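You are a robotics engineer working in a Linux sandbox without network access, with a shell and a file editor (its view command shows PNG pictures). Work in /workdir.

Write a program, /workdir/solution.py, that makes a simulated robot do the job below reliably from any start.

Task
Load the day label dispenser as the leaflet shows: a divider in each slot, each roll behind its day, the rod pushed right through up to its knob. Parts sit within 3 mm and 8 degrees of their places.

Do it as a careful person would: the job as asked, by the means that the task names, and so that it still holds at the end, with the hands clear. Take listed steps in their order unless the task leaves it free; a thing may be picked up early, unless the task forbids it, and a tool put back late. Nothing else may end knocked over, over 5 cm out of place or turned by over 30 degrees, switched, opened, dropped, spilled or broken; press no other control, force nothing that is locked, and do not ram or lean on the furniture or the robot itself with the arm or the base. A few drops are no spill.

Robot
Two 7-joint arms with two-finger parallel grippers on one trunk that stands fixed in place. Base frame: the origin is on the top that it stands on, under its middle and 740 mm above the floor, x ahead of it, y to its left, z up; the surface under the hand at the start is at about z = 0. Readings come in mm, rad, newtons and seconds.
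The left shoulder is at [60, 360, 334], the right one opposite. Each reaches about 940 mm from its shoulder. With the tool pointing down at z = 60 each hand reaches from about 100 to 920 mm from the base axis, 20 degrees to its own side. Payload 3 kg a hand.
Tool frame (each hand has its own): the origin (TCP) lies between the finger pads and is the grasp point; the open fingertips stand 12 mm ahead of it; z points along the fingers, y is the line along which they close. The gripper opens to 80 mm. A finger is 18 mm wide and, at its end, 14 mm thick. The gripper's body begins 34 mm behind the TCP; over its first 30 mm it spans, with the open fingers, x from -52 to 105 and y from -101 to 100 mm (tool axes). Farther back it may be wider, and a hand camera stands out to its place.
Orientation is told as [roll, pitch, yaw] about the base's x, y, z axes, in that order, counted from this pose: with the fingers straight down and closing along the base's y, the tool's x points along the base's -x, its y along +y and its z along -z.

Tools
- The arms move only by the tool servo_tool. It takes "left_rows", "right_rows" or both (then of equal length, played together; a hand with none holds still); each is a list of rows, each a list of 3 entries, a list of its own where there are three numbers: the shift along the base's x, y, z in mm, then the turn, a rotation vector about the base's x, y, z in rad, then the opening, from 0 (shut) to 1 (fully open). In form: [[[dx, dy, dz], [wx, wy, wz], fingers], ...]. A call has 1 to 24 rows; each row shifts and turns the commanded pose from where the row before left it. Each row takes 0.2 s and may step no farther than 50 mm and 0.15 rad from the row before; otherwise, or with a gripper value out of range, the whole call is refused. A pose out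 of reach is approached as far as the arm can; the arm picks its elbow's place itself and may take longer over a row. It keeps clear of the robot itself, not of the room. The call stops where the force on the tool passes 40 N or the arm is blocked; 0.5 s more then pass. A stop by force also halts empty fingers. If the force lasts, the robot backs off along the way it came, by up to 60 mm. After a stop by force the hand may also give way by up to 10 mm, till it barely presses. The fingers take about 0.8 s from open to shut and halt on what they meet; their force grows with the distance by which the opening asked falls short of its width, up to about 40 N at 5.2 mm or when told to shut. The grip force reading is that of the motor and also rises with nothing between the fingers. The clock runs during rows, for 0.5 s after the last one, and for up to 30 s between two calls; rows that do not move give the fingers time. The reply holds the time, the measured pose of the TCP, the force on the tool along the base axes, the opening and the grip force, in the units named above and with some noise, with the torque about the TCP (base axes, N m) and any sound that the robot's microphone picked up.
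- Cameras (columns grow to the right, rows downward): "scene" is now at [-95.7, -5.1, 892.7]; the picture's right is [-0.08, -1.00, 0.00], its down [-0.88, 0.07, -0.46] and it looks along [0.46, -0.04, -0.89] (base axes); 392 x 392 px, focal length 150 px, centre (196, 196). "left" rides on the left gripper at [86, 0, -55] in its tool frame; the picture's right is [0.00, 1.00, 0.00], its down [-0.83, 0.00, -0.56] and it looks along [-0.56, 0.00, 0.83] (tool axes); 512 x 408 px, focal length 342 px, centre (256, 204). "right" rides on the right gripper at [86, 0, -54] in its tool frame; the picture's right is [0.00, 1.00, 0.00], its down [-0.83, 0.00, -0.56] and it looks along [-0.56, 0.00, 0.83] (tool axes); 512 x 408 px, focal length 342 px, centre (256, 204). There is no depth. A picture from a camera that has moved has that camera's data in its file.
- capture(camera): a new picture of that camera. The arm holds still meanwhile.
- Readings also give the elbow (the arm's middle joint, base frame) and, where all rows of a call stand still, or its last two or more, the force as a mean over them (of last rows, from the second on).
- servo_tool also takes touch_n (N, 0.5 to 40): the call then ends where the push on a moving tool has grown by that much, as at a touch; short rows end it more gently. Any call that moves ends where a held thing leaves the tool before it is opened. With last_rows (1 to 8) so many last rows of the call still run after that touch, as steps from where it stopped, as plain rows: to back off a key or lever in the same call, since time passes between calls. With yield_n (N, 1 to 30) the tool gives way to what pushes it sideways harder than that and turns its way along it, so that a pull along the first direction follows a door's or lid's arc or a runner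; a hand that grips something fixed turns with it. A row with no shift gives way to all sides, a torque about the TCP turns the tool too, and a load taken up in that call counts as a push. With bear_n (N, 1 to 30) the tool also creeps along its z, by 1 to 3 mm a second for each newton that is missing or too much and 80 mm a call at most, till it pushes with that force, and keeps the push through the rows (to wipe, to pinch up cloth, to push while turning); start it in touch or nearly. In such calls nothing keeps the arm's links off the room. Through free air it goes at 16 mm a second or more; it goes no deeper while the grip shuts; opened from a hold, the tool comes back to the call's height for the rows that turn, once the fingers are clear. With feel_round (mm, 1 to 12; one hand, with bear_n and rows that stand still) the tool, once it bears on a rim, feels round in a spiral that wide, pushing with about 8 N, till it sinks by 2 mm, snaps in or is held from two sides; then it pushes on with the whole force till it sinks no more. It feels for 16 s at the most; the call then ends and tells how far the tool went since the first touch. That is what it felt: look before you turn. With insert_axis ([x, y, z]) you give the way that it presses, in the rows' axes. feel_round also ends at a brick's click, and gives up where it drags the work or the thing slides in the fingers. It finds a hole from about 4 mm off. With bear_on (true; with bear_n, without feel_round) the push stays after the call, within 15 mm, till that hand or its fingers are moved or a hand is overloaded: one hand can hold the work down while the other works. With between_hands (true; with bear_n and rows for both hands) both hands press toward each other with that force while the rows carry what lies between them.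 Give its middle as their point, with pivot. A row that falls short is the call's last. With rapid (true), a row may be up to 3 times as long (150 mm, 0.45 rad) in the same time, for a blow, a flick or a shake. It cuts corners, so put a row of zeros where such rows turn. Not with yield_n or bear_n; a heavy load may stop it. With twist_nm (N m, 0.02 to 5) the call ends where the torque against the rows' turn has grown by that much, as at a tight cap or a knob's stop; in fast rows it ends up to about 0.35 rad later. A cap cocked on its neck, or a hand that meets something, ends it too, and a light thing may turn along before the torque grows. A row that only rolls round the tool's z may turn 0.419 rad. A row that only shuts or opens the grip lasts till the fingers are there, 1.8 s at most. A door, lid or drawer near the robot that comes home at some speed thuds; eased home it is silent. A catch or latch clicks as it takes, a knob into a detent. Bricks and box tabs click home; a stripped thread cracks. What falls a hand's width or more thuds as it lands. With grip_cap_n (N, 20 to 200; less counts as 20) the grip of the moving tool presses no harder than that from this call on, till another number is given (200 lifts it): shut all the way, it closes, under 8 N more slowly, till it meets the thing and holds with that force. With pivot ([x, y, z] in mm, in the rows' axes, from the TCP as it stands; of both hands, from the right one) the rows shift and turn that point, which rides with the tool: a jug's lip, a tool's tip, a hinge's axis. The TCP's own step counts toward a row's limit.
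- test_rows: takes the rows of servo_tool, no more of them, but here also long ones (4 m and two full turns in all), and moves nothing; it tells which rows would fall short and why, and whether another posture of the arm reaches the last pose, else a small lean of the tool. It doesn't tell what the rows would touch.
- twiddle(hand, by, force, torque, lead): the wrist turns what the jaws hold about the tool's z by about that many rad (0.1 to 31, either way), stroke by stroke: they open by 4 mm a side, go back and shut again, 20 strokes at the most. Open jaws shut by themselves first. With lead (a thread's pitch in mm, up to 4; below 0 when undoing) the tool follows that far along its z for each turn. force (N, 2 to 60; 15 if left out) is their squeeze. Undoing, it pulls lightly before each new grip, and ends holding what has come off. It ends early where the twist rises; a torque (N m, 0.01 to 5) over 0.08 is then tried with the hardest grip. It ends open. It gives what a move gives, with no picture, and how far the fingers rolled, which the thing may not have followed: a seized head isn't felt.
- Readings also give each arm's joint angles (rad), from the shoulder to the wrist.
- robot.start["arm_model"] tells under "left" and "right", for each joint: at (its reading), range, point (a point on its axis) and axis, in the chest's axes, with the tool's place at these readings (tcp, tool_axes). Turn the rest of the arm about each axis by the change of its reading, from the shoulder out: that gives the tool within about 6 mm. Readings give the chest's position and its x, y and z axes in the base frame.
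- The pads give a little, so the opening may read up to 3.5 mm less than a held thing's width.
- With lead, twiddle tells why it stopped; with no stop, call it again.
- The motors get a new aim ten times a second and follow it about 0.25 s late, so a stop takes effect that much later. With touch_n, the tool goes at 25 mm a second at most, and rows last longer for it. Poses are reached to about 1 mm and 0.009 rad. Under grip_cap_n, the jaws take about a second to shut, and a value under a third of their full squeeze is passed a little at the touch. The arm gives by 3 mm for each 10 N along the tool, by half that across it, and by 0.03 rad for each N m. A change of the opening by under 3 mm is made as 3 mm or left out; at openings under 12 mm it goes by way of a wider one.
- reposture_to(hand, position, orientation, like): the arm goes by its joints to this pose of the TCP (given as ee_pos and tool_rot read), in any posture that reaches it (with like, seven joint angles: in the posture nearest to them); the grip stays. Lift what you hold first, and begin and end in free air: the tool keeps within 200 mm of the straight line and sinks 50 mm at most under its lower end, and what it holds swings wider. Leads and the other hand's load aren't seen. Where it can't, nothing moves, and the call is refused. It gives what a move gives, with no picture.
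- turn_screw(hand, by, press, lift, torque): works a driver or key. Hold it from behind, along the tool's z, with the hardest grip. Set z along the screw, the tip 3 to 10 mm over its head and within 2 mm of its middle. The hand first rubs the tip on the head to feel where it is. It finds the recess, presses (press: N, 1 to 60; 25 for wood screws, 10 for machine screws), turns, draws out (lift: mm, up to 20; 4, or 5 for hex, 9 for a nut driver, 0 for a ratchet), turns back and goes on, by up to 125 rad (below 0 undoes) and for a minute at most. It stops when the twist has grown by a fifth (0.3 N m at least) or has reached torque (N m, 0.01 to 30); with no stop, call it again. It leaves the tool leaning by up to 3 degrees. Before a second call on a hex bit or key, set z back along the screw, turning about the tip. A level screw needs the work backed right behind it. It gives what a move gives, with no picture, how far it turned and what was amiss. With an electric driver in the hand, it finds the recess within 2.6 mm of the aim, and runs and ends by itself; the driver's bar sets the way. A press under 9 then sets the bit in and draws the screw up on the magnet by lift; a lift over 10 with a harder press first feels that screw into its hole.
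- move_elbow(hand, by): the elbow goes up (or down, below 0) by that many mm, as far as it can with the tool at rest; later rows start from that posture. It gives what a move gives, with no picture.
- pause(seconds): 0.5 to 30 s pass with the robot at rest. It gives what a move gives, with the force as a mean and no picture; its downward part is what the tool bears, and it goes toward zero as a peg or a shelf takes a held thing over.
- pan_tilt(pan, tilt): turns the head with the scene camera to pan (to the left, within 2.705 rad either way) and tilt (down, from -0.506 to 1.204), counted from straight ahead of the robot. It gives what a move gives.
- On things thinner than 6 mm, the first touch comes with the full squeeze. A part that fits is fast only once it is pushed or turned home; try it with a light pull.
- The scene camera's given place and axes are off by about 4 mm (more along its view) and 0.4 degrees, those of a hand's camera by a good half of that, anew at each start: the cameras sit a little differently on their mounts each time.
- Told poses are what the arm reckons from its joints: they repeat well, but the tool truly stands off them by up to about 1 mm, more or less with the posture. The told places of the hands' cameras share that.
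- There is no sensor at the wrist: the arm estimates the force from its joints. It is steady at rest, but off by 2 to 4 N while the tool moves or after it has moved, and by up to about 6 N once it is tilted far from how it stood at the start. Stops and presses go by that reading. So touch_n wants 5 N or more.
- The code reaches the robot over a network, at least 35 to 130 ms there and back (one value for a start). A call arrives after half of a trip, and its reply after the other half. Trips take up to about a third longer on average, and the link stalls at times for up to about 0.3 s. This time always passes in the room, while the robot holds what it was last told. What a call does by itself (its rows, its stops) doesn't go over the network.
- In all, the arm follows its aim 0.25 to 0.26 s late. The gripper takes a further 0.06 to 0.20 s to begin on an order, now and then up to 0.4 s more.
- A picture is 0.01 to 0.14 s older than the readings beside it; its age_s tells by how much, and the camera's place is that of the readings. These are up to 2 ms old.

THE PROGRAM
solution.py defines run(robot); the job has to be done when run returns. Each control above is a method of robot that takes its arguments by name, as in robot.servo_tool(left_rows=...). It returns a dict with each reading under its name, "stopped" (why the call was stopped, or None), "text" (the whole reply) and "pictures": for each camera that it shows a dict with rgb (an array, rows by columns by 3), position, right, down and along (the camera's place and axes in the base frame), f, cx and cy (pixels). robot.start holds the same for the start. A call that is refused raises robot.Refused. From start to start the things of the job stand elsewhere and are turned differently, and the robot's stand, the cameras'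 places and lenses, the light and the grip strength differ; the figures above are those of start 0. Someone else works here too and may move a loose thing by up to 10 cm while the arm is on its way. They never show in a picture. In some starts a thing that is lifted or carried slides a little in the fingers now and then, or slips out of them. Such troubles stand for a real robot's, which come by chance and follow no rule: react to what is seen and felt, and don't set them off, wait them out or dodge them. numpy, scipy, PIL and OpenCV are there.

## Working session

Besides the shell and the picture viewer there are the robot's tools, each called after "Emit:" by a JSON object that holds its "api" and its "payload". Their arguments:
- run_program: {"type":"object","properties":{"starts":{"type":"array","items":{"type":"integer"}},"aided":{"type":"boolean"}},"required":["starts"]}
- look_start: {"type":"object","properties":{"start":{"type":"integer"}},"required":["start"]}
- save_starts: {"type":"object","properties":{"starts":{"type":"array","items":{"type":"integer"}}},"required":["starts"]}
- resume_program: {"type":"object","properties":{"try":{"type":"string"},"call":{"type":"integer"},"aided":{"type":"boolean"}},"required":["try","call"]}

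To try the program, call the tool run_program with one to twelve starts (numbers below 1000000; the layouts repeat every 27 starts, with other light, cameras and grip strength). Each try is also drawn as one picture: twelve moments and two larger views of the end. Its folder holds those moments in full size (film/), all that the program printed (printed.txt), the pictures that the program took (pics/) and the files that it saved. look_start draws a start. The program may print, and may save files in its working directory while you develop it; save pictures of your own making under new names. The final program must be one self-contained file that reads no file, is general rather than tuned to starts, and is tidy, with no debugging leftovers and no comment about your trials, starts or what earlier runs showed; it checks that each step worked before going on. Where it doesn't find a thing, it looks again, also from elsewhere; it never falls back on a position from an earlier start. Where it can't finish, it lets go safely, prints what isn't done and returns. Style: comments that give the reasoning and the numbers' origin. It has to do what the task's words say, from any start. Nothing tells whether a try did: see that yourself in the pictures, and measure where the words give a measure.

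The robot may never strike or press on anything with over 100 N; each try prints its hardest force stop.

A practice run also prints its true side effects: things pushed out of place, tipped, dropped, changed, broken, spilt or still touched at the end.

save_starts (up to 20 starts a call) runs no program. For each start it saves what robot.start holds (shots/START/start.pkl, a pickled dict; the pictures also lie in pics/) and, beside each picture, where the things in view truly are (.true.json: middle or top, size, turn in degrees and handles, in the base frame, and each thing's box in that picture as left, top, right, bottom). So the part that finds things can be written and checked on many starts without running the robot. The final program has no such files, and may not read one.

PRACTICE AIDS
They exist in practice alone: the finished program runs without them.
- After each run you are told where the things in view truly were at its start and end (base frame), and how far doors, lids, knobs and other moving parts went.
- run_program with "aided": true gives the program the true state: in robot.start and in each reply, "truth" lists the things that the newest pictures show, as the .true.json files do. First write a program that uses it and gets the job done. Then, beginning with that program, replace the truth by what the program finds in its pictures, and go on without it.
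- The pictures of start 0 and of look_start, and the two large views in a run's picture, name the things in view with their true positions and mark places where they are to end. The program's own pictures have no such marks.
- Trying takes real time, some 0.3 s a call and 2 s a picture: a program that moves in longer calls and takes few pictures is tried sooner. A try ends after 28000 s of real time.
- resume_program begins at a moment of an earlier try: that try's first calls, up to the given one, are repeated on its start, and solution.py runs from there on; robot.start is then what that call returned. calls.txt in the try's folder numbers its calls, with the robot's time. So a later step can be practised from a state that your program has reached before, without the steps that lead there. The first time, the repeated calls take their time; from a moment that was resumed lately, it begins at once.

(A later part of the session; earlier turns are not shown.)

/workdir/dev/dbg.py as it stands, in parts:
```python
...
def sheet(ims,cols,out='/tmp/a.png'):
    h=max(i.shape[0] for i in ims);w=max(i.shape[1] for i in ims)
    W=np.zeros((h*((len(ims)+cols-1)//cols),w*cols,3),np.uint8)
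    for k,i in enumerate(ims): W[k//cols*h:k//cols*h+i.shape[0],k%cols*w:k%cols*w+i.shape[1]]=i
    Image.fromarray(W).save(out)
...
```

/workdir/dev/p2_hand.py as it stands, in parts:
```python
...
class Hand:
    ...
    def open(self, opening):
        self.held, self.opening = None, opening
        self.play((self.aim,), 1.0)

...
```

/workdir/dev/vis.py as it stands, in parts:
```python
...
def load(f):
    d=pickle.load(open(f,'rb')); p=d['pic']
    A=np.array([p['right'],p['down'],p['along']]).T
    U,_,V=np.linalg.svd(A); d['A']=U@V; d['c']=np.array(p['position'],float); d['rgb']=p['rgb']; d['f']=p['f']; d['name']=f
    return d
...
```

```bash
cd /workdir; cat dev/p2_hand.py; cat dev/p9_debug.py; cat dev/dbg.py
```

```text
# ---------------------------------------------------------------- moving
DOWN = np.diag([-1.0, 1.0, -1.0])  # the tool's axes with the fingers straight down
OPEN = 80.0
LEAN = 0.55  # leaning out this far, a hand reaches close to its shoulder and its camera looks straight down


class Trouble(Exception):
    """A step went wrong; it is worth looking again and starting the step over."""


class Slipped(Trouble):
    pass


def tool(p, pitch=0.0, yaw=0.0, roll=0.0):
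    return Pose(p, turn(Z * yaw) @ turn(Y * pitch) @ turn(X * roll) @ DOWN)


def spin_between(a, b):
    return Rotation.from_matrix(b.R @ a.R.T).as_rotvec()


class Hand:
    def __init__(self, robot, name, readings):
        self.robot, self.name, self.readings = robot, name, readings
        self.side = 1 if name == "left" else -1
        self.shoulder = np.array([60.0, 360.0 * self.side, 334.0])
        self.aim, self.opening = self.pose, OPEN
        self.mount, self.calibrated = np.zeros(6), False  # how the camera truly sits against its told place
        self.lens = self.pose.inverse() @ View(robot.start["pictures"][name], self.mount).told
        self.held, self.held_width = None, 0.0            # the held part's pose in the tool's frame

    @property
    def pose(self):
        rotation = Rotation.from_euler("xyz", self.readings[self.name + "_tool_rot"]).as_matrix()
        return Pose(self.readings[self.name + "_ee_pos"], rotation @ DOWN)

    @property
    def width(self):
        return self.readings[self.name + "_gripper_width"]

    def rows(self, poses):
        return {self.name + "_rows": [[(b.p - a.p).tolist(), spin_between(a, b).tolist(), self.opening / OPEN]
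                                      for a, b in zip([self.aim] + list(poses), poses)]}

    def reaches(self, *poses):
        return "every row is in reach" in self.robot.test_rows(**self.rows(poses))["text"]

    def play(self, poses, step, **limits):
        """Moves through the poses in rows of at most step mm. Tells whether it got to the last."""
        path = []
        for a, b in zip((self.aim,) + poses, poses):
            spin = spin_between(a, b)
            count = int(max(np.linalg.norm(b.p - a.p) / step, np.linalg.norm(spin) / 0.14)) + 1
            path += [Pose(a.p + t * (b.p - a.p), turn(t * spin) @ a.R) for t in np.arange(1, count + 1) / count]
        for first in range(0, len(path), 24):
            part = path[first:first + 24]
            self.readings.update(self.robot.servo_tool(**self.rows(part), **limits))
            stopped = self.readings["stopped"] or ""
            # A row that is out of reach ends the call without a word, so the pose has to tell.
            arrived = (not stopped and np.linalg.norm(self.pose.p - part[-1].p) < 5
                       and np.linalg.norm(spin_between(self.pose, part[-1])) < 0.06)
            self.aim = part[-1] if arrived else self.pose
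            if self.held is not None and ("left the tool" in stopped or self.width < self.held_width / 2):
                self.held = None
                raise Slipped("the part slipped out of the fingers")
            if not arrived:
                return False
        return True

    def go(self, *poses, step=45.0, rest=0):
        """A move through free air; rest adds rows that stand still, in which the arm settles."""
        if not self.play(poses + poses[-1:] * rest, step):
            raise Trouble(f"the {self.name} hand didn't get where it was sent")

    def feel(self, pose, force=10.0, slack=2.0):
        """Moves gently until it touches. Gives the distance that is left.

        The force reading jumps by some newtons as the arm starts and stops,
        so a touch counts only once a second try gets no farther.
        """
        left = np.inf
        for _ in range(5):
            arrived = self.play((pose,), 5.0, touch_n=force)
            before, left = left, np.linalg.norm(self.pose.p - pose.p)
            if arrived or left < slack or before - left < 1.0:
                break
        return left

    def open(self, opening):
        self.held, self.opening = None, opening
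        self.play((self.aim,), 1.0)

    def grasp(self, part, thickness):
        """Shuts the fingers on a part and checks by their opening that they have it."""
        self.open(0.0)
        if not max(thickness - 3.5, 1.2) < self.width < thickness + 2:  # the pads give by up to 3.5
            return False
        self.held, self.held_width = self.pose.inverse() @ part, self.width
        return True

    def holding_at(self, part):
        """The tool pose that puts the held part at this pose."""
        return part @ self.held.inverse()

    def rise(self, z):
        if self.aim.p[2] < z:
            self.go(self.aim.shifted(Z * (z - self.aim.p[2])))

    def eye_at(self, place, pitch=LEAN, yaw=0.0, roll=0.0):
        """The tool pose that puts the camera at this place."""
        return tool(place, pitch, yaw, roll) @ Pose(-self.lens.p)

    def eye_on(self, target, distance, pitch=LEAN, yaw=0.0, roll=0.0):
        """The tool pose from which the target shows in the middle of what the fingers leave free."""
        sight = tool(target, pitch, yaw, roll).R @ self.lens.R @ unit(np.array([0, -0.15, 1]))
        return self.eye_at(target - distance * sight, pitch, yaw, roll)

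    def look(self):
        view = View(self.robot.capture(camera=self.name)["pictures"][self.name], self.mount)
        view.tool = view.told @ self.lens.inverse()
        return view

    def look_from(self, *poses):
        self.go(*poses, rest=1)
        return self.look()


# ======== development only
import pickle, time, traceback
np.set_printoptions(suppress=True, linewidth=200, precision=2)
DBG = {'truth': None, 'n': 0, 'file': open('log.txt', 'w'), 't': 0}
def fmt(a):
    if isinstance(a, Pose): return '<%s %s>' % (np.round(a.p, 2), np.round(np.degrees(Rotation.from_matrix(a.R).as_rotvec()), 2))
    if isinstance(a, (float, np.floating)): return '%.2f' % a
    if isinstance(a, np.ndarray): return np.array2string(a, precision=4)
    return str(a)
def log(*a):
    DBG['file'].write('[%d %.0fs] ' % (DBG['n'], DBG['t']) + ' '.join(fmt(x) for x in a) + '\n'); DBG['file'].flush()
_look = Hand.look
def look(self):
    v = _look(self)
    pickle.dump({'told': (v.told.p, v.told.R), 'mount': self.mount.copy(), 'hand': self.name, 'pic': DBG['pic'], 'truth': DBG['truth'],
                 'tool': (v.tool.p, v.tool.R), 'held': None if self.held is None else (self.held.p, self.held.R)}, open('v%03d.pkl' % DBG['n'], 'wb'))
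    return v
Hand.look = look
class Spy:
    def __init__(s, robot): s.r = robot; s.start = robot.start; s.Refused = robot.Refused
    def __getattr__(s, name):
        def call(**kw):
            r = getattr(s.r, name)(**kw); DBG['n'] += 1
            if 'truth' in r: DBG['truth'] = r['truth']
            DBG['t'] = r.get('time_s', DBG['t'])
            if name == 'capture': DBG['pic'] = r['pictures'][kw['camera']]
            elif name == 'test_rows':
                if 'every row is in reach' not in r['text']: log('   test', r['text'][:150].replace('\n', ' '))
            else:
                extra = [l[:90] for l in r['text'].split('\n') if not l.startswith(('left', 'right', 'chest', 'head', 'time'))]
                h = 'left' if 'left_rows' in kw or kw.get('hand') == 'left' else 'right'
                if extra: log('   !', extra, r[h + '_force'], r[h + '_ee_pos'])
            return r
        return call
_run = run
def run(robot):
    try: _run(Spy(robot))
    except Exception: log(traceback.format_exc()); raise
import numpy as np, cv2
from PIL import Image
def overlay(view,items,S=3,crop=None,raw=None):
    im=cv2.resize(np.clip(view.rgb,0,255).astype(np.uint8) if raw is None else raw,None,fx=S,fy=S,interpolation=cv2.INTER_CUBIC)
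    allp=[]
    for shape,pose,rows in items:
        P,uv,n,w=view.outline(shape,pose,rows)
        if not len(P): continue
        off,h=view.steps(uv,n,w,2); allp.append(uv)
        for p,o,hh,nn in zip(uv,off,h,n):
            c=(0,255,0) if hh>4 and abs(o)<1 else (255,0,255) if hh>4 else (0,255,255)
            cv2.circle(im,tuple(np.round(((p+.5)*S-.5)*16).astype(int)),16,c,-1,cv2.LINE_AA,4)
    if crop and allp:
        a=np.concatenate(allp); c=(a.min(0)+a.max(0))/2*S; w,h=crop
        im=cv2.getRectSubPix(im,(w,h),(float(round(c[0]))+.5,float(round(c[1]))+.5))
    return im[::-1,::-1]
def sheet(ims,cols,out='/tmp/a.png'):
    h=max(i.shape[0] for i in ims);w=max(i.shape[1] for i in ims)
    W=np.zeros((h*((len(ims)+cols-1)//cols),w*cols,3),np.uint8)
    for k,i in enumerate(ims): W[k//cols*h:k//cols*h+i.shape[0],k%cols*w:k%cols*w+i.shape[1]]=i
    Image.fromarray(W).save(out)
import pickle
def loadv(f,mod,mount=None):
    d=pickle.load(open(f,'rb')); v=mod.View(d['pic'],d['mount'] if mount is None else mount); v.tool=mod.Pose(*d['tool']); v.d=d
    v.held=None if d['held'] is None else mod.Pose(*d['held'])
    return v
```

```bash
cd /workdir; cat dev/p3_job.py
```

```text
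# ---------------------------------------------------------------- the job
CLEAR = 82.0  # a carried part's underside passes 10 over the highest thing on the counter, a seated roll


class Job:
    def __init__(self, robot):
        readings = dict(robot.start)
        self.left, self.right = (Hand(robot, name, readings) for name in ("left", "right"))
        self.dispenser = None
        self.todo = ([f"divider {k + 1}" for k in range(6)] + [f"{day} roll" for day in DAYS] + ["rod"])

    def other(self, hand):
        return self.left if hand is self.right else self.right

    # ---- getting about and finding the dispenser

    def park(self, hand):
        place = tool((400, 470 * hand.side, 300), 0.45)
        if np.linalg.norm(hand.aim.p - place.p) > 5:
            hand.rise(150)
            hand.go(place)

    def use(self, hand):
        """Makes room for this hand, and calibrates its camera the first time."""
        self.park(self.other(hand))
        for _ in range(3):
            if not hand.calibrated:
                self.calibrate(hand)
        if not hand.calibrated:
            raise Trouble(f"the {hand.name} camera could not be calibrated")
        return hand

    def survey(self, hand, ys):
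        """Pictures from high up, each of about 330 x 640 of the counter; then again from other places."""
        hand.rise(150)
        for x, z, aside in ((320, 430, 0), (260, 400, 70), (390, 400, -70)):
            for y in ys:
                yield hand.look_from(hand.eye_at((x, y + aside, z), 0.45))

    def seek_dispenser(self, hand):
        for view in self.survey(hand, (-60, 150 * hand.side, -250)):
            found = find_dispenser(view)
            if found is not None:
                self.dispenser = upright(found.p * (1, 1, 0), found.yaw)
                return
        raise Trouble("the dispenser is nowhere to be seen")

    def calibrate(self, hand):
        """Finds the camera's true seat from pictures of the day patches taken with the wrist turned every way."""
        self.seek_dispenser(hand)
        x, z = np.mean(LABEL_EDGES, axis=0)
        target, yaw = self.dispenser((x, 15, z)), self.dispenser.yaw
        views = [hand.look_from(hand.eye_on(target, 240, pitch, yaw + swing, roll))
                 for pitch, swing, roll in ((LEAN, 0.7, 0), (0.4, 0, 0.35), (0.1, 0, 0), (0.4, 0, -0.35), (LEAN, -0.7, 0))]
        pose, share = fit(views, label_shape, self.dispenser, (5, 5, 0, 0, 0, 0.1), (10, 7, 4, 2, 2), mount=hand.mount)
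        hand.calibrated = share > 0.85  # less if the dispenser was moved between the pictures
        if hand.calibrated:
            self.dispenser = pose
        else:
            hand.mount[:] = 0
        log("calibrated", hand.name, hand.mount, share)

    def sight_dispenser(self, view):
        """Measures the dispenser anew. Its height is left free, which takes up what is wrong in the arm's own pose."""
        pose, share = fit([view], label_shape, self.dispenser, (5, 5, 5, 0, 0, 0.1))
        if share < 0.7:
            pose = find_dispenser(view)
        if pose is not None:
            self.dispenser = pose
        log("dispenser", pose, share)
        return pose is not None

    def hover(self, hand, place):
        """Brings the hand to place(), which hangs on where the dispenser is, and gives a picture from there."""
        for _ in range(4):
            view = hand.look_from(place())
            if not self.sight_dispenser(view):
                self.seek_dispenser(hand)
            elif np.linalg.norm(place().p - hand.aim.p) < 10:
                return view
        raise Trouble("the dispenser doesn't stay in sight")

    def seat(self, y, z):
        return self.dispenser @ Pose((0, y, z))

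    def in_dispenser(self, point):
        return (np.abs(self.dispenser.inverse()(point)[:2] - (-9, 0)) < (58, 135)).all()

    # ---- taking dividers and rolls

    def take_standing(self, hand, guess, find, shape, grip, opening, thickness, foot):
        """Looks closely at a standing part, grips it by its faces at grip (in its frame) and lifts it."""
        hand.opening = opening
        for _ in range(3):
            yaw = (guess.yaw + np.pi / 2) % np.pi - np.pi / 2
            view = hand.look_from(hand.eye_at(guess.p * (1, 1, 0) + Z * 225, LEAN, yaw))
            seen = [pose for pose, miss in find(view) if miss < 1.5 and not self.in_dispenser(pose.p)]
            if not seen:
                raise Trouble("the part isn't where it was")
            part = min(seen, key=lambda pose: np.linalg.norm(pose.p - guess.p))
            moved, guess = np.linalg.norm(part.p - guess.p), part
            if moved < 20:
                break
        part, share = fit([view], shape, part, (3, 3, 0, 0, 0, 0.1), (3, 2, 2))
        part = upright(part.p, (part.yaw + np.pi / 2) % np.pi - np.pi / 2)
        log("take", part, share)
        at = part @ grip
        hand.go(at.shifted(Z * 55), at.shifted(Z * 32), step=30)
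        if hand.feel(at) > 3 or not hand.grasp(part, thickness):
            hand.open(opening)
            hand.rise(150)
            raise Trouble("the fingers missed the part")
        hand.go(at.shifted(Z * 20), step=8)  # slowly out of its holder
        hand.go(at.shifted(Z * (CLEAR + foot - part.p[2])), step=30)

    def fetch_divider(self):
        hand = self.use(self.right)
        for view in self.survey(hand, (self.dispenser.p[1] - 260, self.dispenser.p[1])):
            seen = [pose for pose, miss in find_dividers(view) if miss < 1.0 and not self.in_dispenser(pose.p)]
            if seen:
                # The hand leans outward, so the far ones have to go first.
                guess = max(seen, key=lambda pose: pose.p[0] + 0.3 * pose.p[1])
                self.take_standing(hand, guess, find_dividers, divider_shape, DIVIDER_GRIP, 16, 3, DIVIDER_FOOT)
                return hand
        raise Trouble("no divider is to be seen")

    def fetch_roll(self, day):
        hand = self.use(self.left)
        for view in self.survey(hand, (self.dispenser.p[1] + 290, self.dispenser.p[1])):
            seen = [(miss, pose) for pose, miss in find_rolls(view, day) if miss < 1.5 and not self.in_dispenser(pose.p)]
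            if seen:
                guess = min(seen, key=lambda match: match[0])[1]
                self.take_standing(hand, guess, lambda v: find_rolls(v, day), roll_shape(day), ROLL_GRIP, 42, 26, ROLL_RADIUS)
                return hand
        raise Trouble(f"the {DAYS[day]} roll is nowhere to be seen")

    def sight_held(self, hand, view, shape, spread):
        """Measures how the part sits in the fingers, in the same picture as the dispenser."""
        part, share = fit([view], shape, view.tool @ hand.held, spread, (8, 5, 3, 2, 2), rows=np.inf)
        change = (view.tool @ hand.held).inverse() @ part
        log("held", change, share)
        if share > 0.5:
            hand.held = view.tool.inverse() @ part

    # ---- dividers

    def place_divider(self, k):
        hand, y = self.fetch_divider(), (2.5 - k) * PITCH
        depth = SLOT_RIM + DIVIDER_FOOT - DIVIDER_SEAT

        def at(lift, back=0.0, aside=0.0, tip=0.0):
            """The tool pose with the divider's lower front corner this far from its seat, tipped about that corner."""
            corner = np.array([-DIVIDER_HALF, 0, -DIVIDER_FOOT])
            seat = self.seat(y, DIVIDER_SEAT) @ Pose(corner + (back, aside, lift), turn(-Y * tip)) @ Pose(-corner)
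            return hand.holding_at(seat)

        def aim_again(view):
            self.sight_held(hand, view, divider_shape, (2, 2, 5, 0, 0, 0.02))

        aim_again(self.hover(hand, lambda: at(CLEAR - 5)))
        for attempt, aside in enumerate((0, 0, 0.9, -0.9, 0, 1.8, -1.8)):
            hand.go(at(depth + 12), step=20)
            aim_again(self.hover(hand, lambda: at(depth + 12)))
            hand.go(at(depth + 9))
            if attempt:
                # Corner first: it finds the slot with room to spare, and the slot's end then lines the divider up.
                hand.go(at(depth + 9, 2.5, aside, 0.14))
                if hand.feel(at(depth - 6, 2.5, aside, 0.14)) > 3:
                    continue
                hand.play((at(depth - 6, -1.2, aside, 0.14), at(depth - 6, -1.2, aside, 0.07), at(depth - 6, -1.2, aside)), 2.0)
            left = hand.feel(at(-1.5, -0.3 * bool(attempt), aside), slack=3)
            log("divider in", k, attempt, left)
            if left < depth - 6:  # more than it can slide in the fingers would be left on the rim
                break
        else:
            raise Trouble("the divider doesn't go into its slot")
        hand.open(16)
        hand.go(hand.aim.shifted(Z * 30), step=15)
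        self.check_divider(hand, k)

    def check_divider(self, hand, k):
        """Looks at the divider's face from the side that is still empty, and presses it down if it stands proud."""
        y = (2.5 - k) * PITCH
        for _ in range(3):
            view = self.hover(hand, lambda: hand.eye_at(self.dispenser((-10, y - 70 if k < 4 else y + 70, 215)), LEAN, self.dispenser.yaw))
            seat = self.seat(y, DIVIDER_SEAT)
            part, share = fit([view], seated_divider_shape, seat, (2, 0, 5, 0, 0, 0), (8, 5, 3, 2))
            log("divider seat", k, seat.inverse() @ part, share)
            return

    # ---- rolls

    def place_roll(self, day):
        hand, y = self.fetch_roll(day), (3 - day) * PITCH

        def at(lift):
            return hand.holding_at(self.seat(y, ROLL_SEAT + lift))

        def aim_again(view):
            self.sight_held(hand, view, roll_shape(day), (2, 2, 5, 0, 0, 0))

        aim_again(self.hover(hand, lambda: at(CLEAR + ROLL_RADIUS - ROLL_SEAT)))
        hand.go(at(58))
        # The fingers are wider than the bay's gaps, so they stop just over the dividers and the roll drops the rest.
        low = at(0)
        low = low.shifted(Z * (ROLL_RELEASE + self.dispenser.p[2] - low.p[2]))
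        left = hand.feel(low)
        log("roll in", day, left)
        if left > 15:
            raise Trouble("the roll doesn't go into its bay")
        hand.open(34)
        hand.go(hand.aim.shifted(Z * 20), step=15)
        view = self.hover(hand, lambda: hand.eye_at(self.dispenser((-5, y, 215)), LEAN, self.dispenser.yaw))
        seat = self.seat(y, ROLL_SEAT)
        part, share = fit([view], roll_shape(day), seat, (3, 3, 0, 0, 0, 0.1), (5, 3, 2))
        log("roll seat", day, seat.inverse() @ part, share)

    # ---- the rod

    def locate_rod(self, hand):
        yaws = np.radians(np.arange(0, 360, 0.5))
        for view in self.survey(hand, (self.dispenser.p[1] - 330, self.dispenser.p[1])):
            knobs = [view.at_height(pixel, 18) for pixel in find_knobs(view)]
            guesses = [rod_from_knob([view], knob, yaws, 0.0) for knob in knobs if not self.in_dispenser(knob)]
            if not guesses:
                continue
            rod, score = max(guesses, key=lambda guess: guess[1])
            log("rod guess", rod, score)
            # Two pictures from either side give its height and slope; it lies across the picture's width in them.
            yaw = (rod.yaw + np.pi / 2) % np.pi - np.pi / 2
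            centre = rod((0, -(SHAFT + KNOB) / 2, 0)) * (1, 1, 0)
            views = [hand.look_from(hand.eye_at(centre + side * rod.R[:, 0] + Z * 420, 0.45)) for side in (-70, 70)]
            pixels = [min(find_knobs(v), default=None, key=lambda p: np.linalg.norm(p - v.project(rod((0, -SHAFT, 0))))) for v in views]
            if any(pixel is None for pixel in pixels):
                continue
            knob = meeting_point(views, pixels)
            rod, score = rod_from_knob(views, knob, rod.yaw + np.radians(np.arange(-12, 12, 0.3)), np.radians(np.arange(-16, 16, 0.6)))
            rod, share = fit(views, rod_shape, rod, (3, 3, 3, 0.02, 0, 0.02), (3, 2, 2))
            log("rod", rod, score, share)
            if share > 0.5:
                return rod_pose(rod((0, -SHAFT, 0)), rod.p)
        raise Trouble("the rod is nowhere to be seen")

    def rod_line(self, inside, roll):
        """The rod's pose with its tip this far inside the Sunday wall, rolled about itself."""
        return self.dispenser @ Pose((0, inside - WALL, HOLE), turn(Y * roll))

    def plan_rod(self, hand, rod):
        """A grip on the rod, a way to the dispenser and a roll of the wrist there that the arm can do."""
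        point = rod((0, -ROD_GRIP, 0))
        above = max(0.0, TRAY + 13.5 - point[2])  # the fingertips reach 12 past the grasp point
        outward = unit((point - hand.shoulder) * (1, 1, 0))
        for lean in (0.0, 0.06, 0.12, 0.2):
            for sense in (1, -1):  # the camera toward the knob or toward the tip
                yaw = (rod.yaw + sense * np.pi / 2 + 2.0) % (2 * np.pi) - 2.0  # within the right wrist's range
                grip = Pose(point + Z * above, turn(np.cross(Z, outward) * lean) @ tool(point, yaw=yaw).R)
                approach = [tool(point * (1, 1, 0) + outward * 60 + Z * 170, 0.0, yaw / 2),
                            grip.shifted(outward * 45 + Z * 100), grip.shifted(Z * 25), grip]
                if not hand.reaches(*approach):
                    continue
                held = grip.inverse() @ rod
                for roll in (0.0, 0.2, 0.35, 0.45, 0.55, 0.62):
                    ready = self.rod_line(-ROD_GAP, roll) @ held.inverse()
                    place = np.array([max(ready.p[0], 365), ready.p[1] - 20, 115])
                    swing = self.dispenser.yaw + sense * np.pi / 2 - yaw
                    carry = [grip.shifted(Z * 25), grip.shifted(outward * 45 + Z * 95)]
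                    carry += [Pose(place, turn(Z * swing * t) @ grip.R) for t in (0, 0.33, 0.67, 1)]
                    carry += [Pose(place - Z * 45, ready.R), ready]
                    if hand.reaches(*approach, *carry, self.rod_line(ROD_GRIP - 20, roll) @ held.inverse()):
                        log("rod plan", lean, sense, roll, yaw)
                        return approach, carry, roll
        raise Trouble("the rod lies out of reach")

    def sight_rod(self, hand):
        """Measures the held rod against the dispenser with the other hand's camera, from above and from the front."""
        eye, views = self.other(hand), []
        for pitch in (LEAN, -0.1):
            views.append(self.hover(eye, lambda: eye.eye_on(self.dispenser((-15, -105, 40)), 240, pitch, self.dispenser.yaw)))
            views[-1].dispenser = self.dispenser
        for view in views:
            view.told = self.dispenser @ view.dispenser.inverse() @ view.told
        rod = hand.pose @ hand.held
        rod = rod_pose(rod((0, -SHAFT, 0)), rod.p)
        # It may have slid or tipped between the pads, but not across them.
        slide = unit(np.cross(rod.R[:, 1], hand.pose.R[:, 1]))
        near, far = (a.ravel()[:, None] for a in np.meshgrid(np.arange(-12, 12.1, 1), np.arange(-40, 40.1, 1)))
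        starts, ends = rod((0, -ROD_GRIP, 0)) + near * slide, rod.p + far * slide
        best, score = best_shaft(views, starts, ends)
        along = unit(ends[best] - starts[best])
        guess = rod_pose(starts[best] - along * (SHAFT - ROD_GRIP), starts[best] + along * ROD_GRIP)
        seen, share = fit(views, rod_shape, guess, (3, 1, 3, 0.02, 0, 0.02), (3, 2, 2))
        log("held rod", rod.inverse() @ guess, rod.inverse() @ seen, score, share)
        correction = seen @ rod.inverse()
        hand.held = hand.pose.inverse() @ correction @ hand.pose @ hand.held

    def place_rod(self):
        hand = self.use(self.right)
        self.hover(hand, lambda: hand.eye_at(self.dispenser((-10, -60, 260)), LEAN, self.dispenser.yaw))
        rod = self.locate_rod(hand)
        approach, carry, roll = self.plan_rod(hand, rod)
        hand.opening = 26
        hand.go(*approach[:-1], step=35)
        if hand.feel(approach[-1]) > 4 or not hand.grasp(rod, 2 * SHAFT_RADIUS):
            hand.open(26)
            hand.go(*carry[:2])
            raise Trouble("the fingers missed the rod")
        hand.go(carry[0], step=10)
        hand.go(*carry[1:], step=30)

        def at(inside):
            return hand.holding_at(self.rod_line(inside, roll))

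        self.sight_rod(hand)
        hand.go(at(-ROD_GAP), rest=1)
        self.sight_rod(hand)
        hand.go(at(-8), step=10)
        left = hand.feel(at(ROD_GRIP - 20), 8)
        log("rod in", left)
        if left > 5:
            raise Trouble("the rod doesn't go in")
        hand.open(22)
        R = hand.aim.R
        back = -R[:, 2] * 35

        def behind(y):
            return Pose(self.dispenser((0, y, HOLE)) - R[:, 2] * 3, R)

        start = behind(-WALL - (SHAFT + KNOB - ROD_GRIP + 20) - 22)
        hand.go(hand.aim.shifted(back), step=20)
        hand.opening = 0
        hand.go(start.shifted(back), start, step=25)
        left = hand.feel(behind(-WALL - KNOB - 9 + 1.5), 8)
        log("rod pushed", left)
        hand.go(hand.aim.shifted(-self.dispenser.R[:, 1] * 10), hand.aim.shifted(back * 2))

    def attempt(self, name, step, *arguments):
        for _ in range(4):
            try:
                step(*arguments)
                self.todo.remove(name)
                return
            except Trouble as trouble:
                print(f"{name}: {trouble}")
                if not isinstance(trouble, Slipped):
                    raise
        raise Trouble("no tries are left")

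    def do(self):
        for hand in (self.left, self.right):
            hand.rise(350)  # over the leaflet, beside which they start
        for k in range(6):
            self.attempt(f"divider {k + 1}", self.place_divider, k)
        for day in range(7):
            self.attempt(f"{DAYS[day]} roll", self.place_roll, day)
        self.attempt("rod", self.place_rod)
        self.park(self.left)
        self.park(self.right)


DIVIDER_GRIP = tool((0, 0, 12), LEAN)                   # between the hole and the top
ROLL_GRIP = tool((0, 0, 0), 0.5) @ Pose((0, 0, -24))    # on the wall between core and rim
ROLL_RELEASE = 81.0
ROD_GRIP = 172.0
ROD_GAP = 18.0
SEATED = prism(np.r_[ring(23.0)[:17], [(s * DIVIDER_HALF, -15) for s in (-1, 1)]], -1.5, 1.5)


def seated_divider_shape(eye):
    return [(SEATED, LIGHTER)]


def run(robot):
    job = Job(robot)
    try:
        job.do()
    except Trouble as trouble:
        print("Not done:", trouble, job.todo)
```

```bash
cd /workdir; ls runs; ls runs/011_start1 runs/011_start1/*/ | head -80; cat runs/011_start1/log.txt; ls shots/0 shots/0/pics
```

```text
002_start1
004_start0
005_start26
006_start26
007_start26
008_start1
008_start10
008_start2
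008_start3
008_start4
008_start7
009_start0
010_start0
011_start1
runs/011_start1:
calls.txt
film
film.png
log.txt
pics
printed.txt
solution.py
v005.pkl
v007.pkl
v009.pkl
v011.pkl
v013.pkl
v015.pkl
v017.pkl
v019.pkl
v026.pkl
v029.pkl
v036.pkl
v039.pkl
v041.pkl
v048.pkl
v051.pkl
v058.pkl
v061.pkl
v063.pkl
v070.pkl
v073.pkl
v080.pkl
v083.pkl
v085.pkl
v092.pkl
v095.pkl
v102.pkl
v105.pkl
v107.pkl
v109.pkl
v111.pkl
v118.pkl
v121.pkl
v128.pkl
v131.pkl
v133.pkl
v135.pkl
v137.pkl
v139.pkl
v141.pkl

runs/011_start1/film/:
00_0s.png
01_12s.png
02_30s.png
03_40s.png
04_54s.png
05_64s.png
06_83s.png
07_95s.png
08_107s.png
09_122s.png
10_146s.png
11_162s.png

runs/011_start1/pics/:
000_left.json
000_left.png
000_right.json
000_right.png
000_scene.json
000_scene.png
006_right.json
006_right.png
008_right.json
008_right.png
010_right.json
010_right.png
013_right.json
013_right.png
015_right.json
015_right.png
017_right.json
[15 16s] calibrated right [-0.4923 -2.0643  3.7503 -0.0051 -0.0022  0.0145] 0.99
[19 21s] take <[ 346.8  -395.67   45.  ] [ 0.    0.   -1.01]> 1.00
[26 30s] dispenser <[339.13 -86.06   0.28] [  0.     0.   -10.37]> 1.00
[26 30s] held <[ 0.46 -2.71  6.55] [ 0.    0.   -1.12]> 0.98
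[29 32s] dispenser <[339.2  -85.97   0.29] [  0.     0.   -10.35]> 1.00
[29 32s] held <[-0.08  0.02  0.06] [ 0.   -0.    0.08]> 0.98
[31 35s]    ! ['stopped in row 8 (right hand): the force on the tool changed by as much as was asked; the '] [-0.7, 0.9, 4.9] [355.7, -3.6, 57.8]
[32 36s]    ! ['stopped in row 2 (right hand): the force on the tool changed by as much as was asked; the '] [-0.8, -1.4, 3.4] [355.7, -3.6, 57.8]
[32 36s] divider in 0 0 8.08
[36 40s] dispenser <[340.44 -85.64   0.18] [  0.     0.   -10.35]> 1.00
[36 40s] divider seat 0 <[0.68 0.   0.9 ] [0. 0. 0.]> 0.60
[41 45s] take <[ 346.74 -346.77   45.  ] [ 0.    0.   -1.28]> 1.00
[48 54s] dispenser <[339.63 -86.3    0.25] [  0.     0.   -10.34]> 1.00
[48 54s] held <[ 0.32 -1.99  6.77] [ 0.    0.   -1.32]> 0.98
[51 56s] dispenser <[339.52 -86.12   0.23] [  0.     0.   -10.35]> 1.00
[51 56s] held <[ 0.2  -0.    0.42] [ 0.   -0.    0.01]> 0.98
[53 59s]    ! ['stopped in row 8 (right hand): the force on the tool changed by as much as was asked; the '] [2.9, -0.7, 2.8] [347.3, -35.6, 57.4]
[54 60s]    ! ['stopped in row 2 (right hand): the force on the tool changed by as much as was asked; the '] [1.0, -0.5, 3.0] [347.2, -35.5, 57.5]
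[54 60s] divider in 1 0 8.57
[58 63s] dispenser <[341.31 -85.69   0.16] [  0.     0.   -10.35]> 1.00
[58 63s] divider seat 1 <[-0.48 -0.    1.85] [0. 0. 0.]> 0.77
[63 69s] take <[ 231.86 -397.1    45.  ] [ 0.    0.   -1.29]> 1.00
[70 80s] dispenser <[340.33 -86.56  -0.11] [  0.     0.   -10.34]> 1.00
[70 80s] held <[ 0.1  -0.78  5.48] [-0.   -0.   -0.32]> 0.98
[73 82s] dispenser <[340.44 -86.32  -0.18] [  0.     0.   -10.31]> 1.00
[73 82s] held <[ 0.03 -0.01  0.32] [-0.    0.   -0.02]> 0.98
[75 86s]    ! ['stopped in row 8 (right hand): the force on the tool changed by as much as was asked; the '] [-0.4, 0.0, 3.4] [342.4, -67.5, 56.9]
[76 87s]    ! ['stopped in row 2 (right hand): the force on the tool changed by as much as was asked; the '] [-0.9, -1.2, 3.5] [342.5, -67.6, 56.9]
[76 87s] divider in 2 0 7.50
[80 90s] dispenser <[341.77 -85.72  -0.36] [  0.     0.   -10.35]> 1.00
[80 90s] divider seat 2 <[-0.22  0.    1.85] [0. 0. 0.]> 0.82
[85 95s] take <[ 231.73 -346.87   45.  ] [ 0.    0.   -1.32]> 1.00
[92 104s] dispenser <[340.92 -86.3   -0.4 ] [  0.     0.   -10.32]> 1.00
[92 104s] held <[ 0.56 -1.6   5.83] [ 0.    0.   -1.42]> 0.98
[95 106s] dispenser <[340.91 -86.26  -0.22] [  0.     0.   -10.34]> 1.00
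[95 106s] held <[ 0.06 -0.    0.24] [ 0.   -0.    0.01]> 0.98
[97 109s]    ! ['stopped in row 8 (right hand): the force on the tool changed by as much as was asked; the '] [-1.7, -1.6, 4.8] [337.6, -100.9, 57.8]
[98 110s]    ! ['stopped in row 2 (right hand): the force on the tool changed by as much as was asked; the '] [-2.1, 0.7, 4.0] [337.7, -100.8, 57.7]
[98 110s] divider in 3 0 7.70
[102 113s] dispenser <[342.2  -85.69  -0.26] [  0.     0.   -10.36]> 1.00
[102 113s] divider seat 3 <[-0.21  0.    1.76] [0. 0. 0.]> 0.69
[111 125s] take <[ 346.82 -297.64   45.  ] [ 0.    0.   -1.29]> 1.00
[118 133s] dispenser <[341.48 -86.3   -0.34] [  0.     0.   -10.35]> 0.99
[118 133s] held <[ 0.03 -1.49  5.41] [ 0.   -0.   -1.22]> 0.98
[121 135s] dispenser <[341.65 -86.48  -0.19] [  0.     0.   -10.36]> 1.00
[121 135s] held <[0.1  0.01 0.1 ] [-0.    0.    0.03]> 0.98
[123 138s]    ! ['stopped in row 8 (right hand): the force on the tool changed by as much as was asked; the '] [-1.9, -0.6, 3.9] [332.7, -133.5, 57.1]
[124 139s]    ! ['stopped in row 2 (right hand): the force on the tool changed by as much as was asked; the '] [-0.7, -1.0, 3.3] [332.9, -133.5, 57.0]
[124 139s] divider in 4 0 7.00
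[128 143s] dispenser <[340.3  -85.47  -0.18] [  0.     0.   -10.33]> 1.00
[128 143s] divider seat 4 <[0.16 0.   1.23] [0. 0. 0.]> 0.58
shots/0:
pics
start.pkl

shots/0/pics:
000_left.json
000_left.png
000_left.true.json
000_right.json
000_right.png
000_right.true.json
000_scene.json
000_scene.png
000_scene.true.json
```

View /workdir/start0/pics/000_right.png

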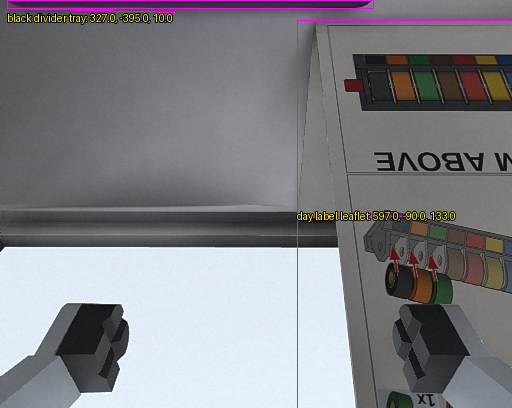

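View /workdir/runs/011_start1/film.png

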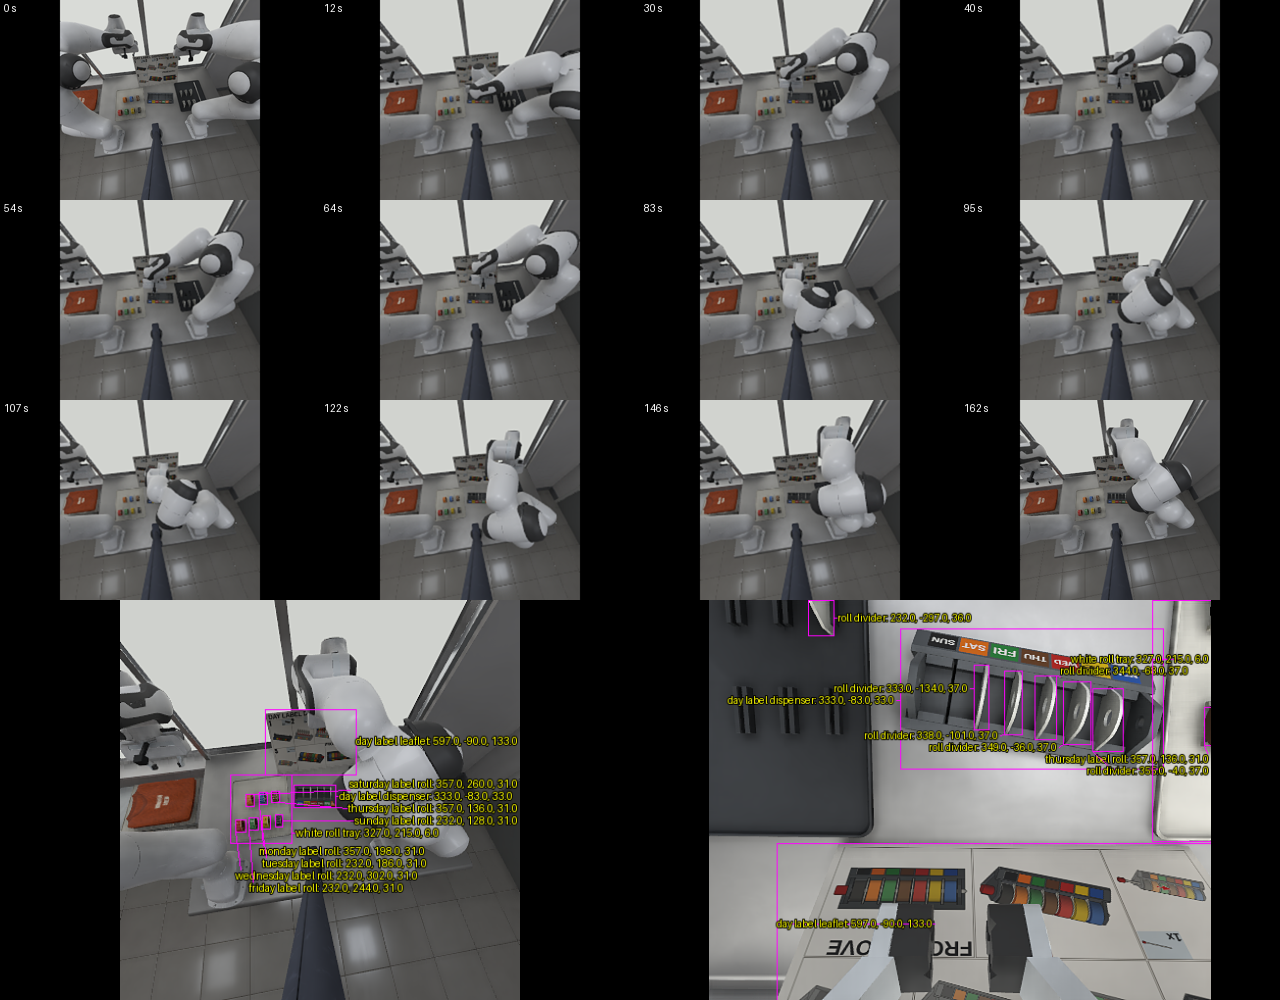

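```bash
cd /workdir; cat > dev/show.py <<'E'
import sys,pickle,numpy as np
from dbg import sheet
ims=[]
for f in sys.argv[2:]:
    d=pickle.load(open(f,'rb')); ims.append(d['pic']['rgb'][::-1,::-1])
sheet(ims,int(sys.argv[1]))
E
cd dev; python show.py 3 ../runs/011_start1/v0{05,07,11,17,19,26,29,36}.pkl ../runs/011_start1/v133.pkl; python - <<'E'
import pickle
d=pickle.load(open('../runs/011_start1/v029.pkl','rb'))
for t in d['truth']: print(t)
print({k:v for k,v in d['pic'].items() if k!='rgb'})
E
```

```text
{'name': 'day label dispenser', 'centre': [333.0, -83.0, 33.0], 'size': [260.0, 107.0, 66.0], 'yaw': -99.0, 'tilt': 0, 'foot_top_z': [0.0, 66.0]}
{'name': 'monday label roll', 'centre': [357.0, 198.0, 31.0], 'size': [26.0, 53.0, 53.0], 'yaw': -90.0, 'tilt': 0, 'foot_top_z': [4.0, 57.0]}
{'name': 'tuesday label roll', 'centre': [232.0, 186.0, 31.0], 'size': [26.0, 53.0, 53.0], 'yaw': -90.0, 'tilt': 0, 'foot_top_z': [4.0, 57.0]}
{'name': 'wednesday label roll', 'centre': [232.0, 302.0, 31.0], 'size': [26.0, 53.0, 53.0], 'yaw': -90.0, 'tilt': 0, 'foot_top_z': [4.0, 57.0]}
{'name': 'thursday label roll', 'centre': [357.0, 136.0, 31.0], 'size': [26.0, 53.0, 53.0], 'yaw': -90.0, 'tilt': 0, 'foot_top_z': [4.0, 57.0]}
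{'name': 'friday label roll', 'centre': [232.0, 244.0, 31.0], 'size': [26.0, 53.0, 53.0], 'yaw': -90.0, 'tilt': 0, 'foot_top_z': [4.0, 57.0]}
{'name': 'saturday label roll', 'centre': [357.0, 260.0, 31.0], 'size': [26.0, 53.0, 53.0], 'yaw': -90.0, 'tilt': 0, 'foot_top_z': [4.0, 57.0]}
{'name': 'sunday label roll', 'centre': [232.0, 128.0, 31.0], 'size': [26.0, 53.0, 53.0], 'yaw': -90.0, 'tilt': 0, 'foot_top_z': [4.0, 57.0]}
{'name': 'roll divider', 'centre': [232.0, -296.0, 36.0], 'size': [3.0, 66.0, 64.0], 'yaw': -90.0, 'tilt': 0, 'foot_top_z': [4.0, 68.0]}
{'name': 'roll divider', 'centre': [232.0, -346.0, 36.0], 'size': [3.0, 66.0, 64.0], 'yaw': -90.0, 'tilt': 0, 'foot_top_z': [4.0, 68.0]}
{'name': 'roll divider', 'centre': [232.0, -396.0, 36.0], 'size': [3.0, 66.0, 64.0], 'yaw': -90.0, 'tilt': 0, 'foot_top_z': [4.0, 68.0]}
{'name': 'roll divider', 'centre': [347.0, -296.0, 36.0], 'size': [3.0, 66.0, 64.0], 'yaw': -90.0, 'tilt': 0, 'foot_top_z': [4.0, 68.0]}
{'name': 'roll divider', 'centre': [347.0, -346.0, 36.0], 'size': [3.0, 66.0, 64.0], 'yaw': -90.0, 'tilt': 0, 'foot_top_z': [4.0, 68.0]}
{'name': 'roll divider', 'centre': [355.0, -5.0, 69.0], 'size': [3.0, 66.0, 64.0], 'yaw': -99.0, 'tilt': 0, 'foot_top_z': [37.0, 101.0]}
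{'name': 'dispenser rod', 'centre': [327.0, -471.0, 18.0], 'size': [282.0, 24.0, 24.0], 'yaw': 180.0, 'tilt': 0, 'foot_top_z': [6.0, 30.0]}
{'name': 'white roll tray', 'centre': [327.0, 215.0, 6.0], 'size': [280.0, 330.0, 12.0], 'yaw': -90.0, 'tilt': 0, 'foot_top_z': [0.0, 12.0]}
{'position': array([311.6,   1.9, 182.3]), 'right': array([0.1609, 0.987 , 0.0012]), 'down': array([ 0.9861, -0.1608,  0.0428]), 'along': array([ 0.0425, -0.0058, -0.9991]), 'f': 341.9, 'cx': 256.0, 'cy': 204.0, 'age_s': 0.037}
```

View /tmp/a.png

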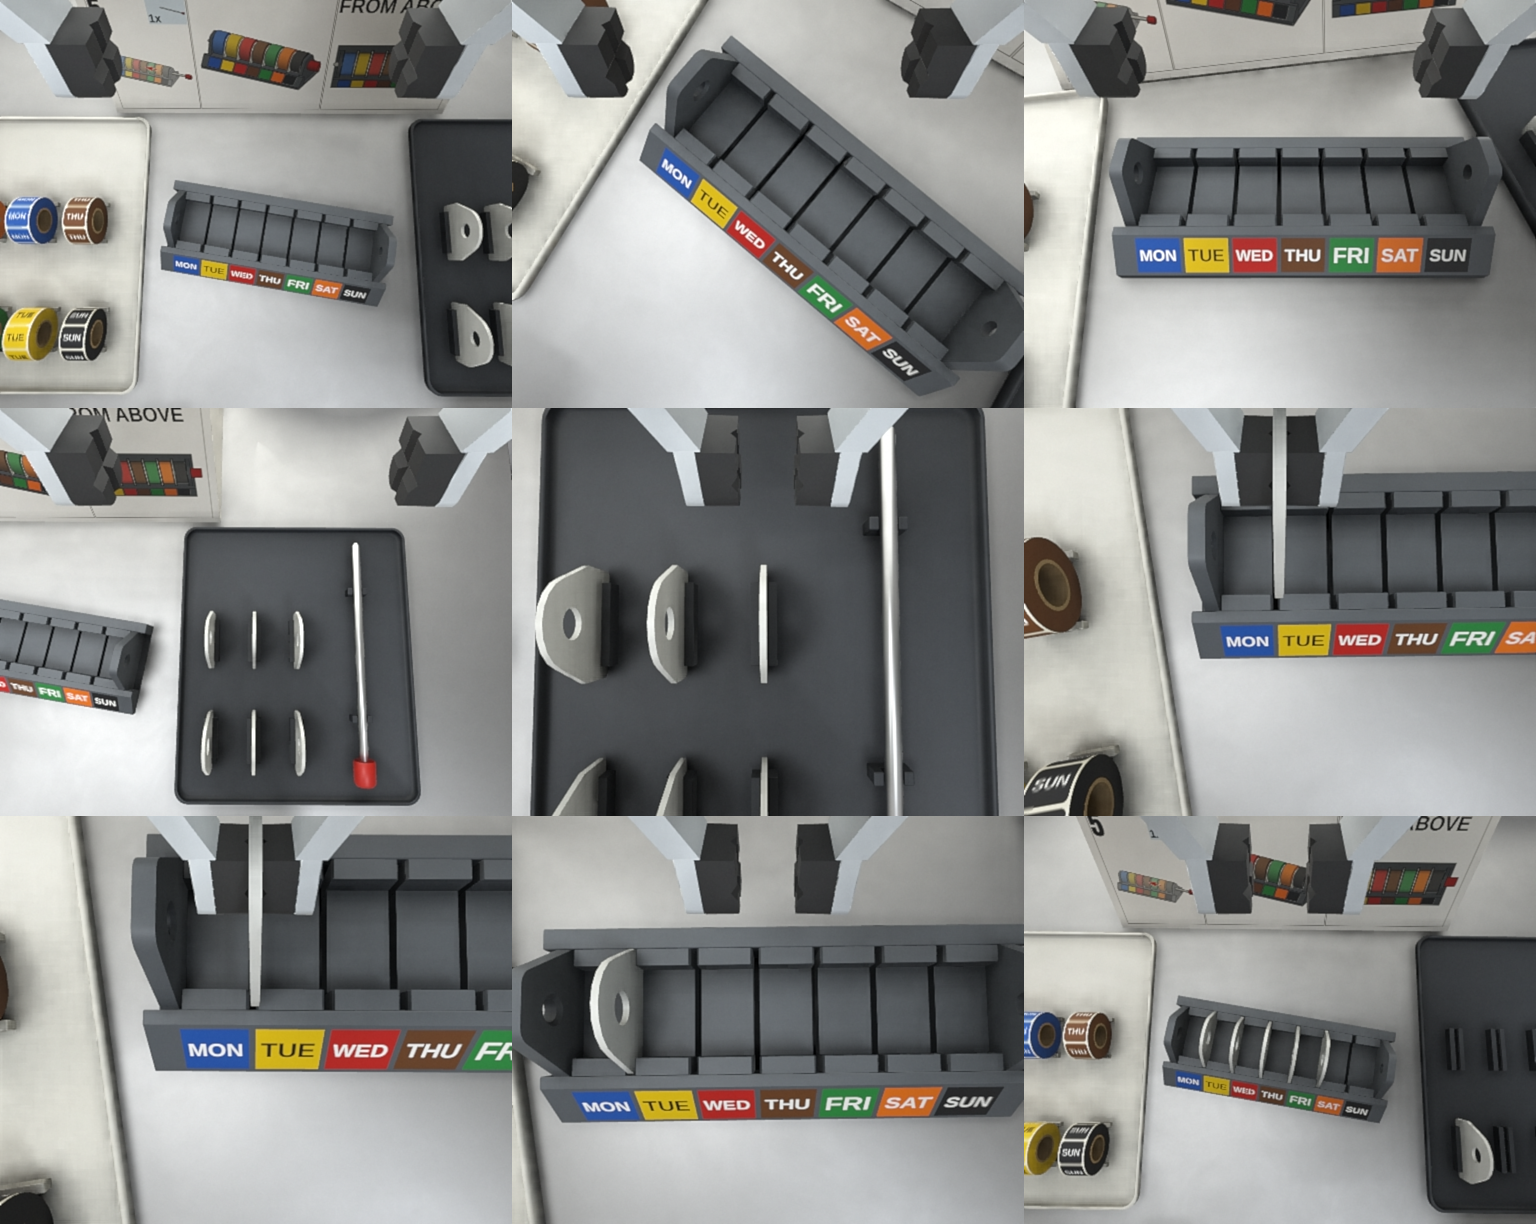

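```bash
cd /workdir/dev; cat > t7.py <<'E'
import pickle,numpy as np,cv2
import p1_vision as V
from dbg import sheet
ims=[]
for f,box in (('v005',(0,290,150,408)),('v005',(362,290,512,408)),('v036',(180,290,330,408)),('v029',(180,290,330,408))):
    d=pickle.load(open('../runs/011_start1/%s.pkl'%f,'rb')); im=d['pic']['rgb'][box[1]:box[3],box[0]:box[2]]
    im=(255*(im/255.)**0.6).astype(np.uint8)
    ims.append(cv2.resize(im,None,fx=4.5,fy=4.5,interpolation=cv2.INTER_CUBIC))
sheet(ims,2)
E
python t7.py
```

```text
(no output)
```

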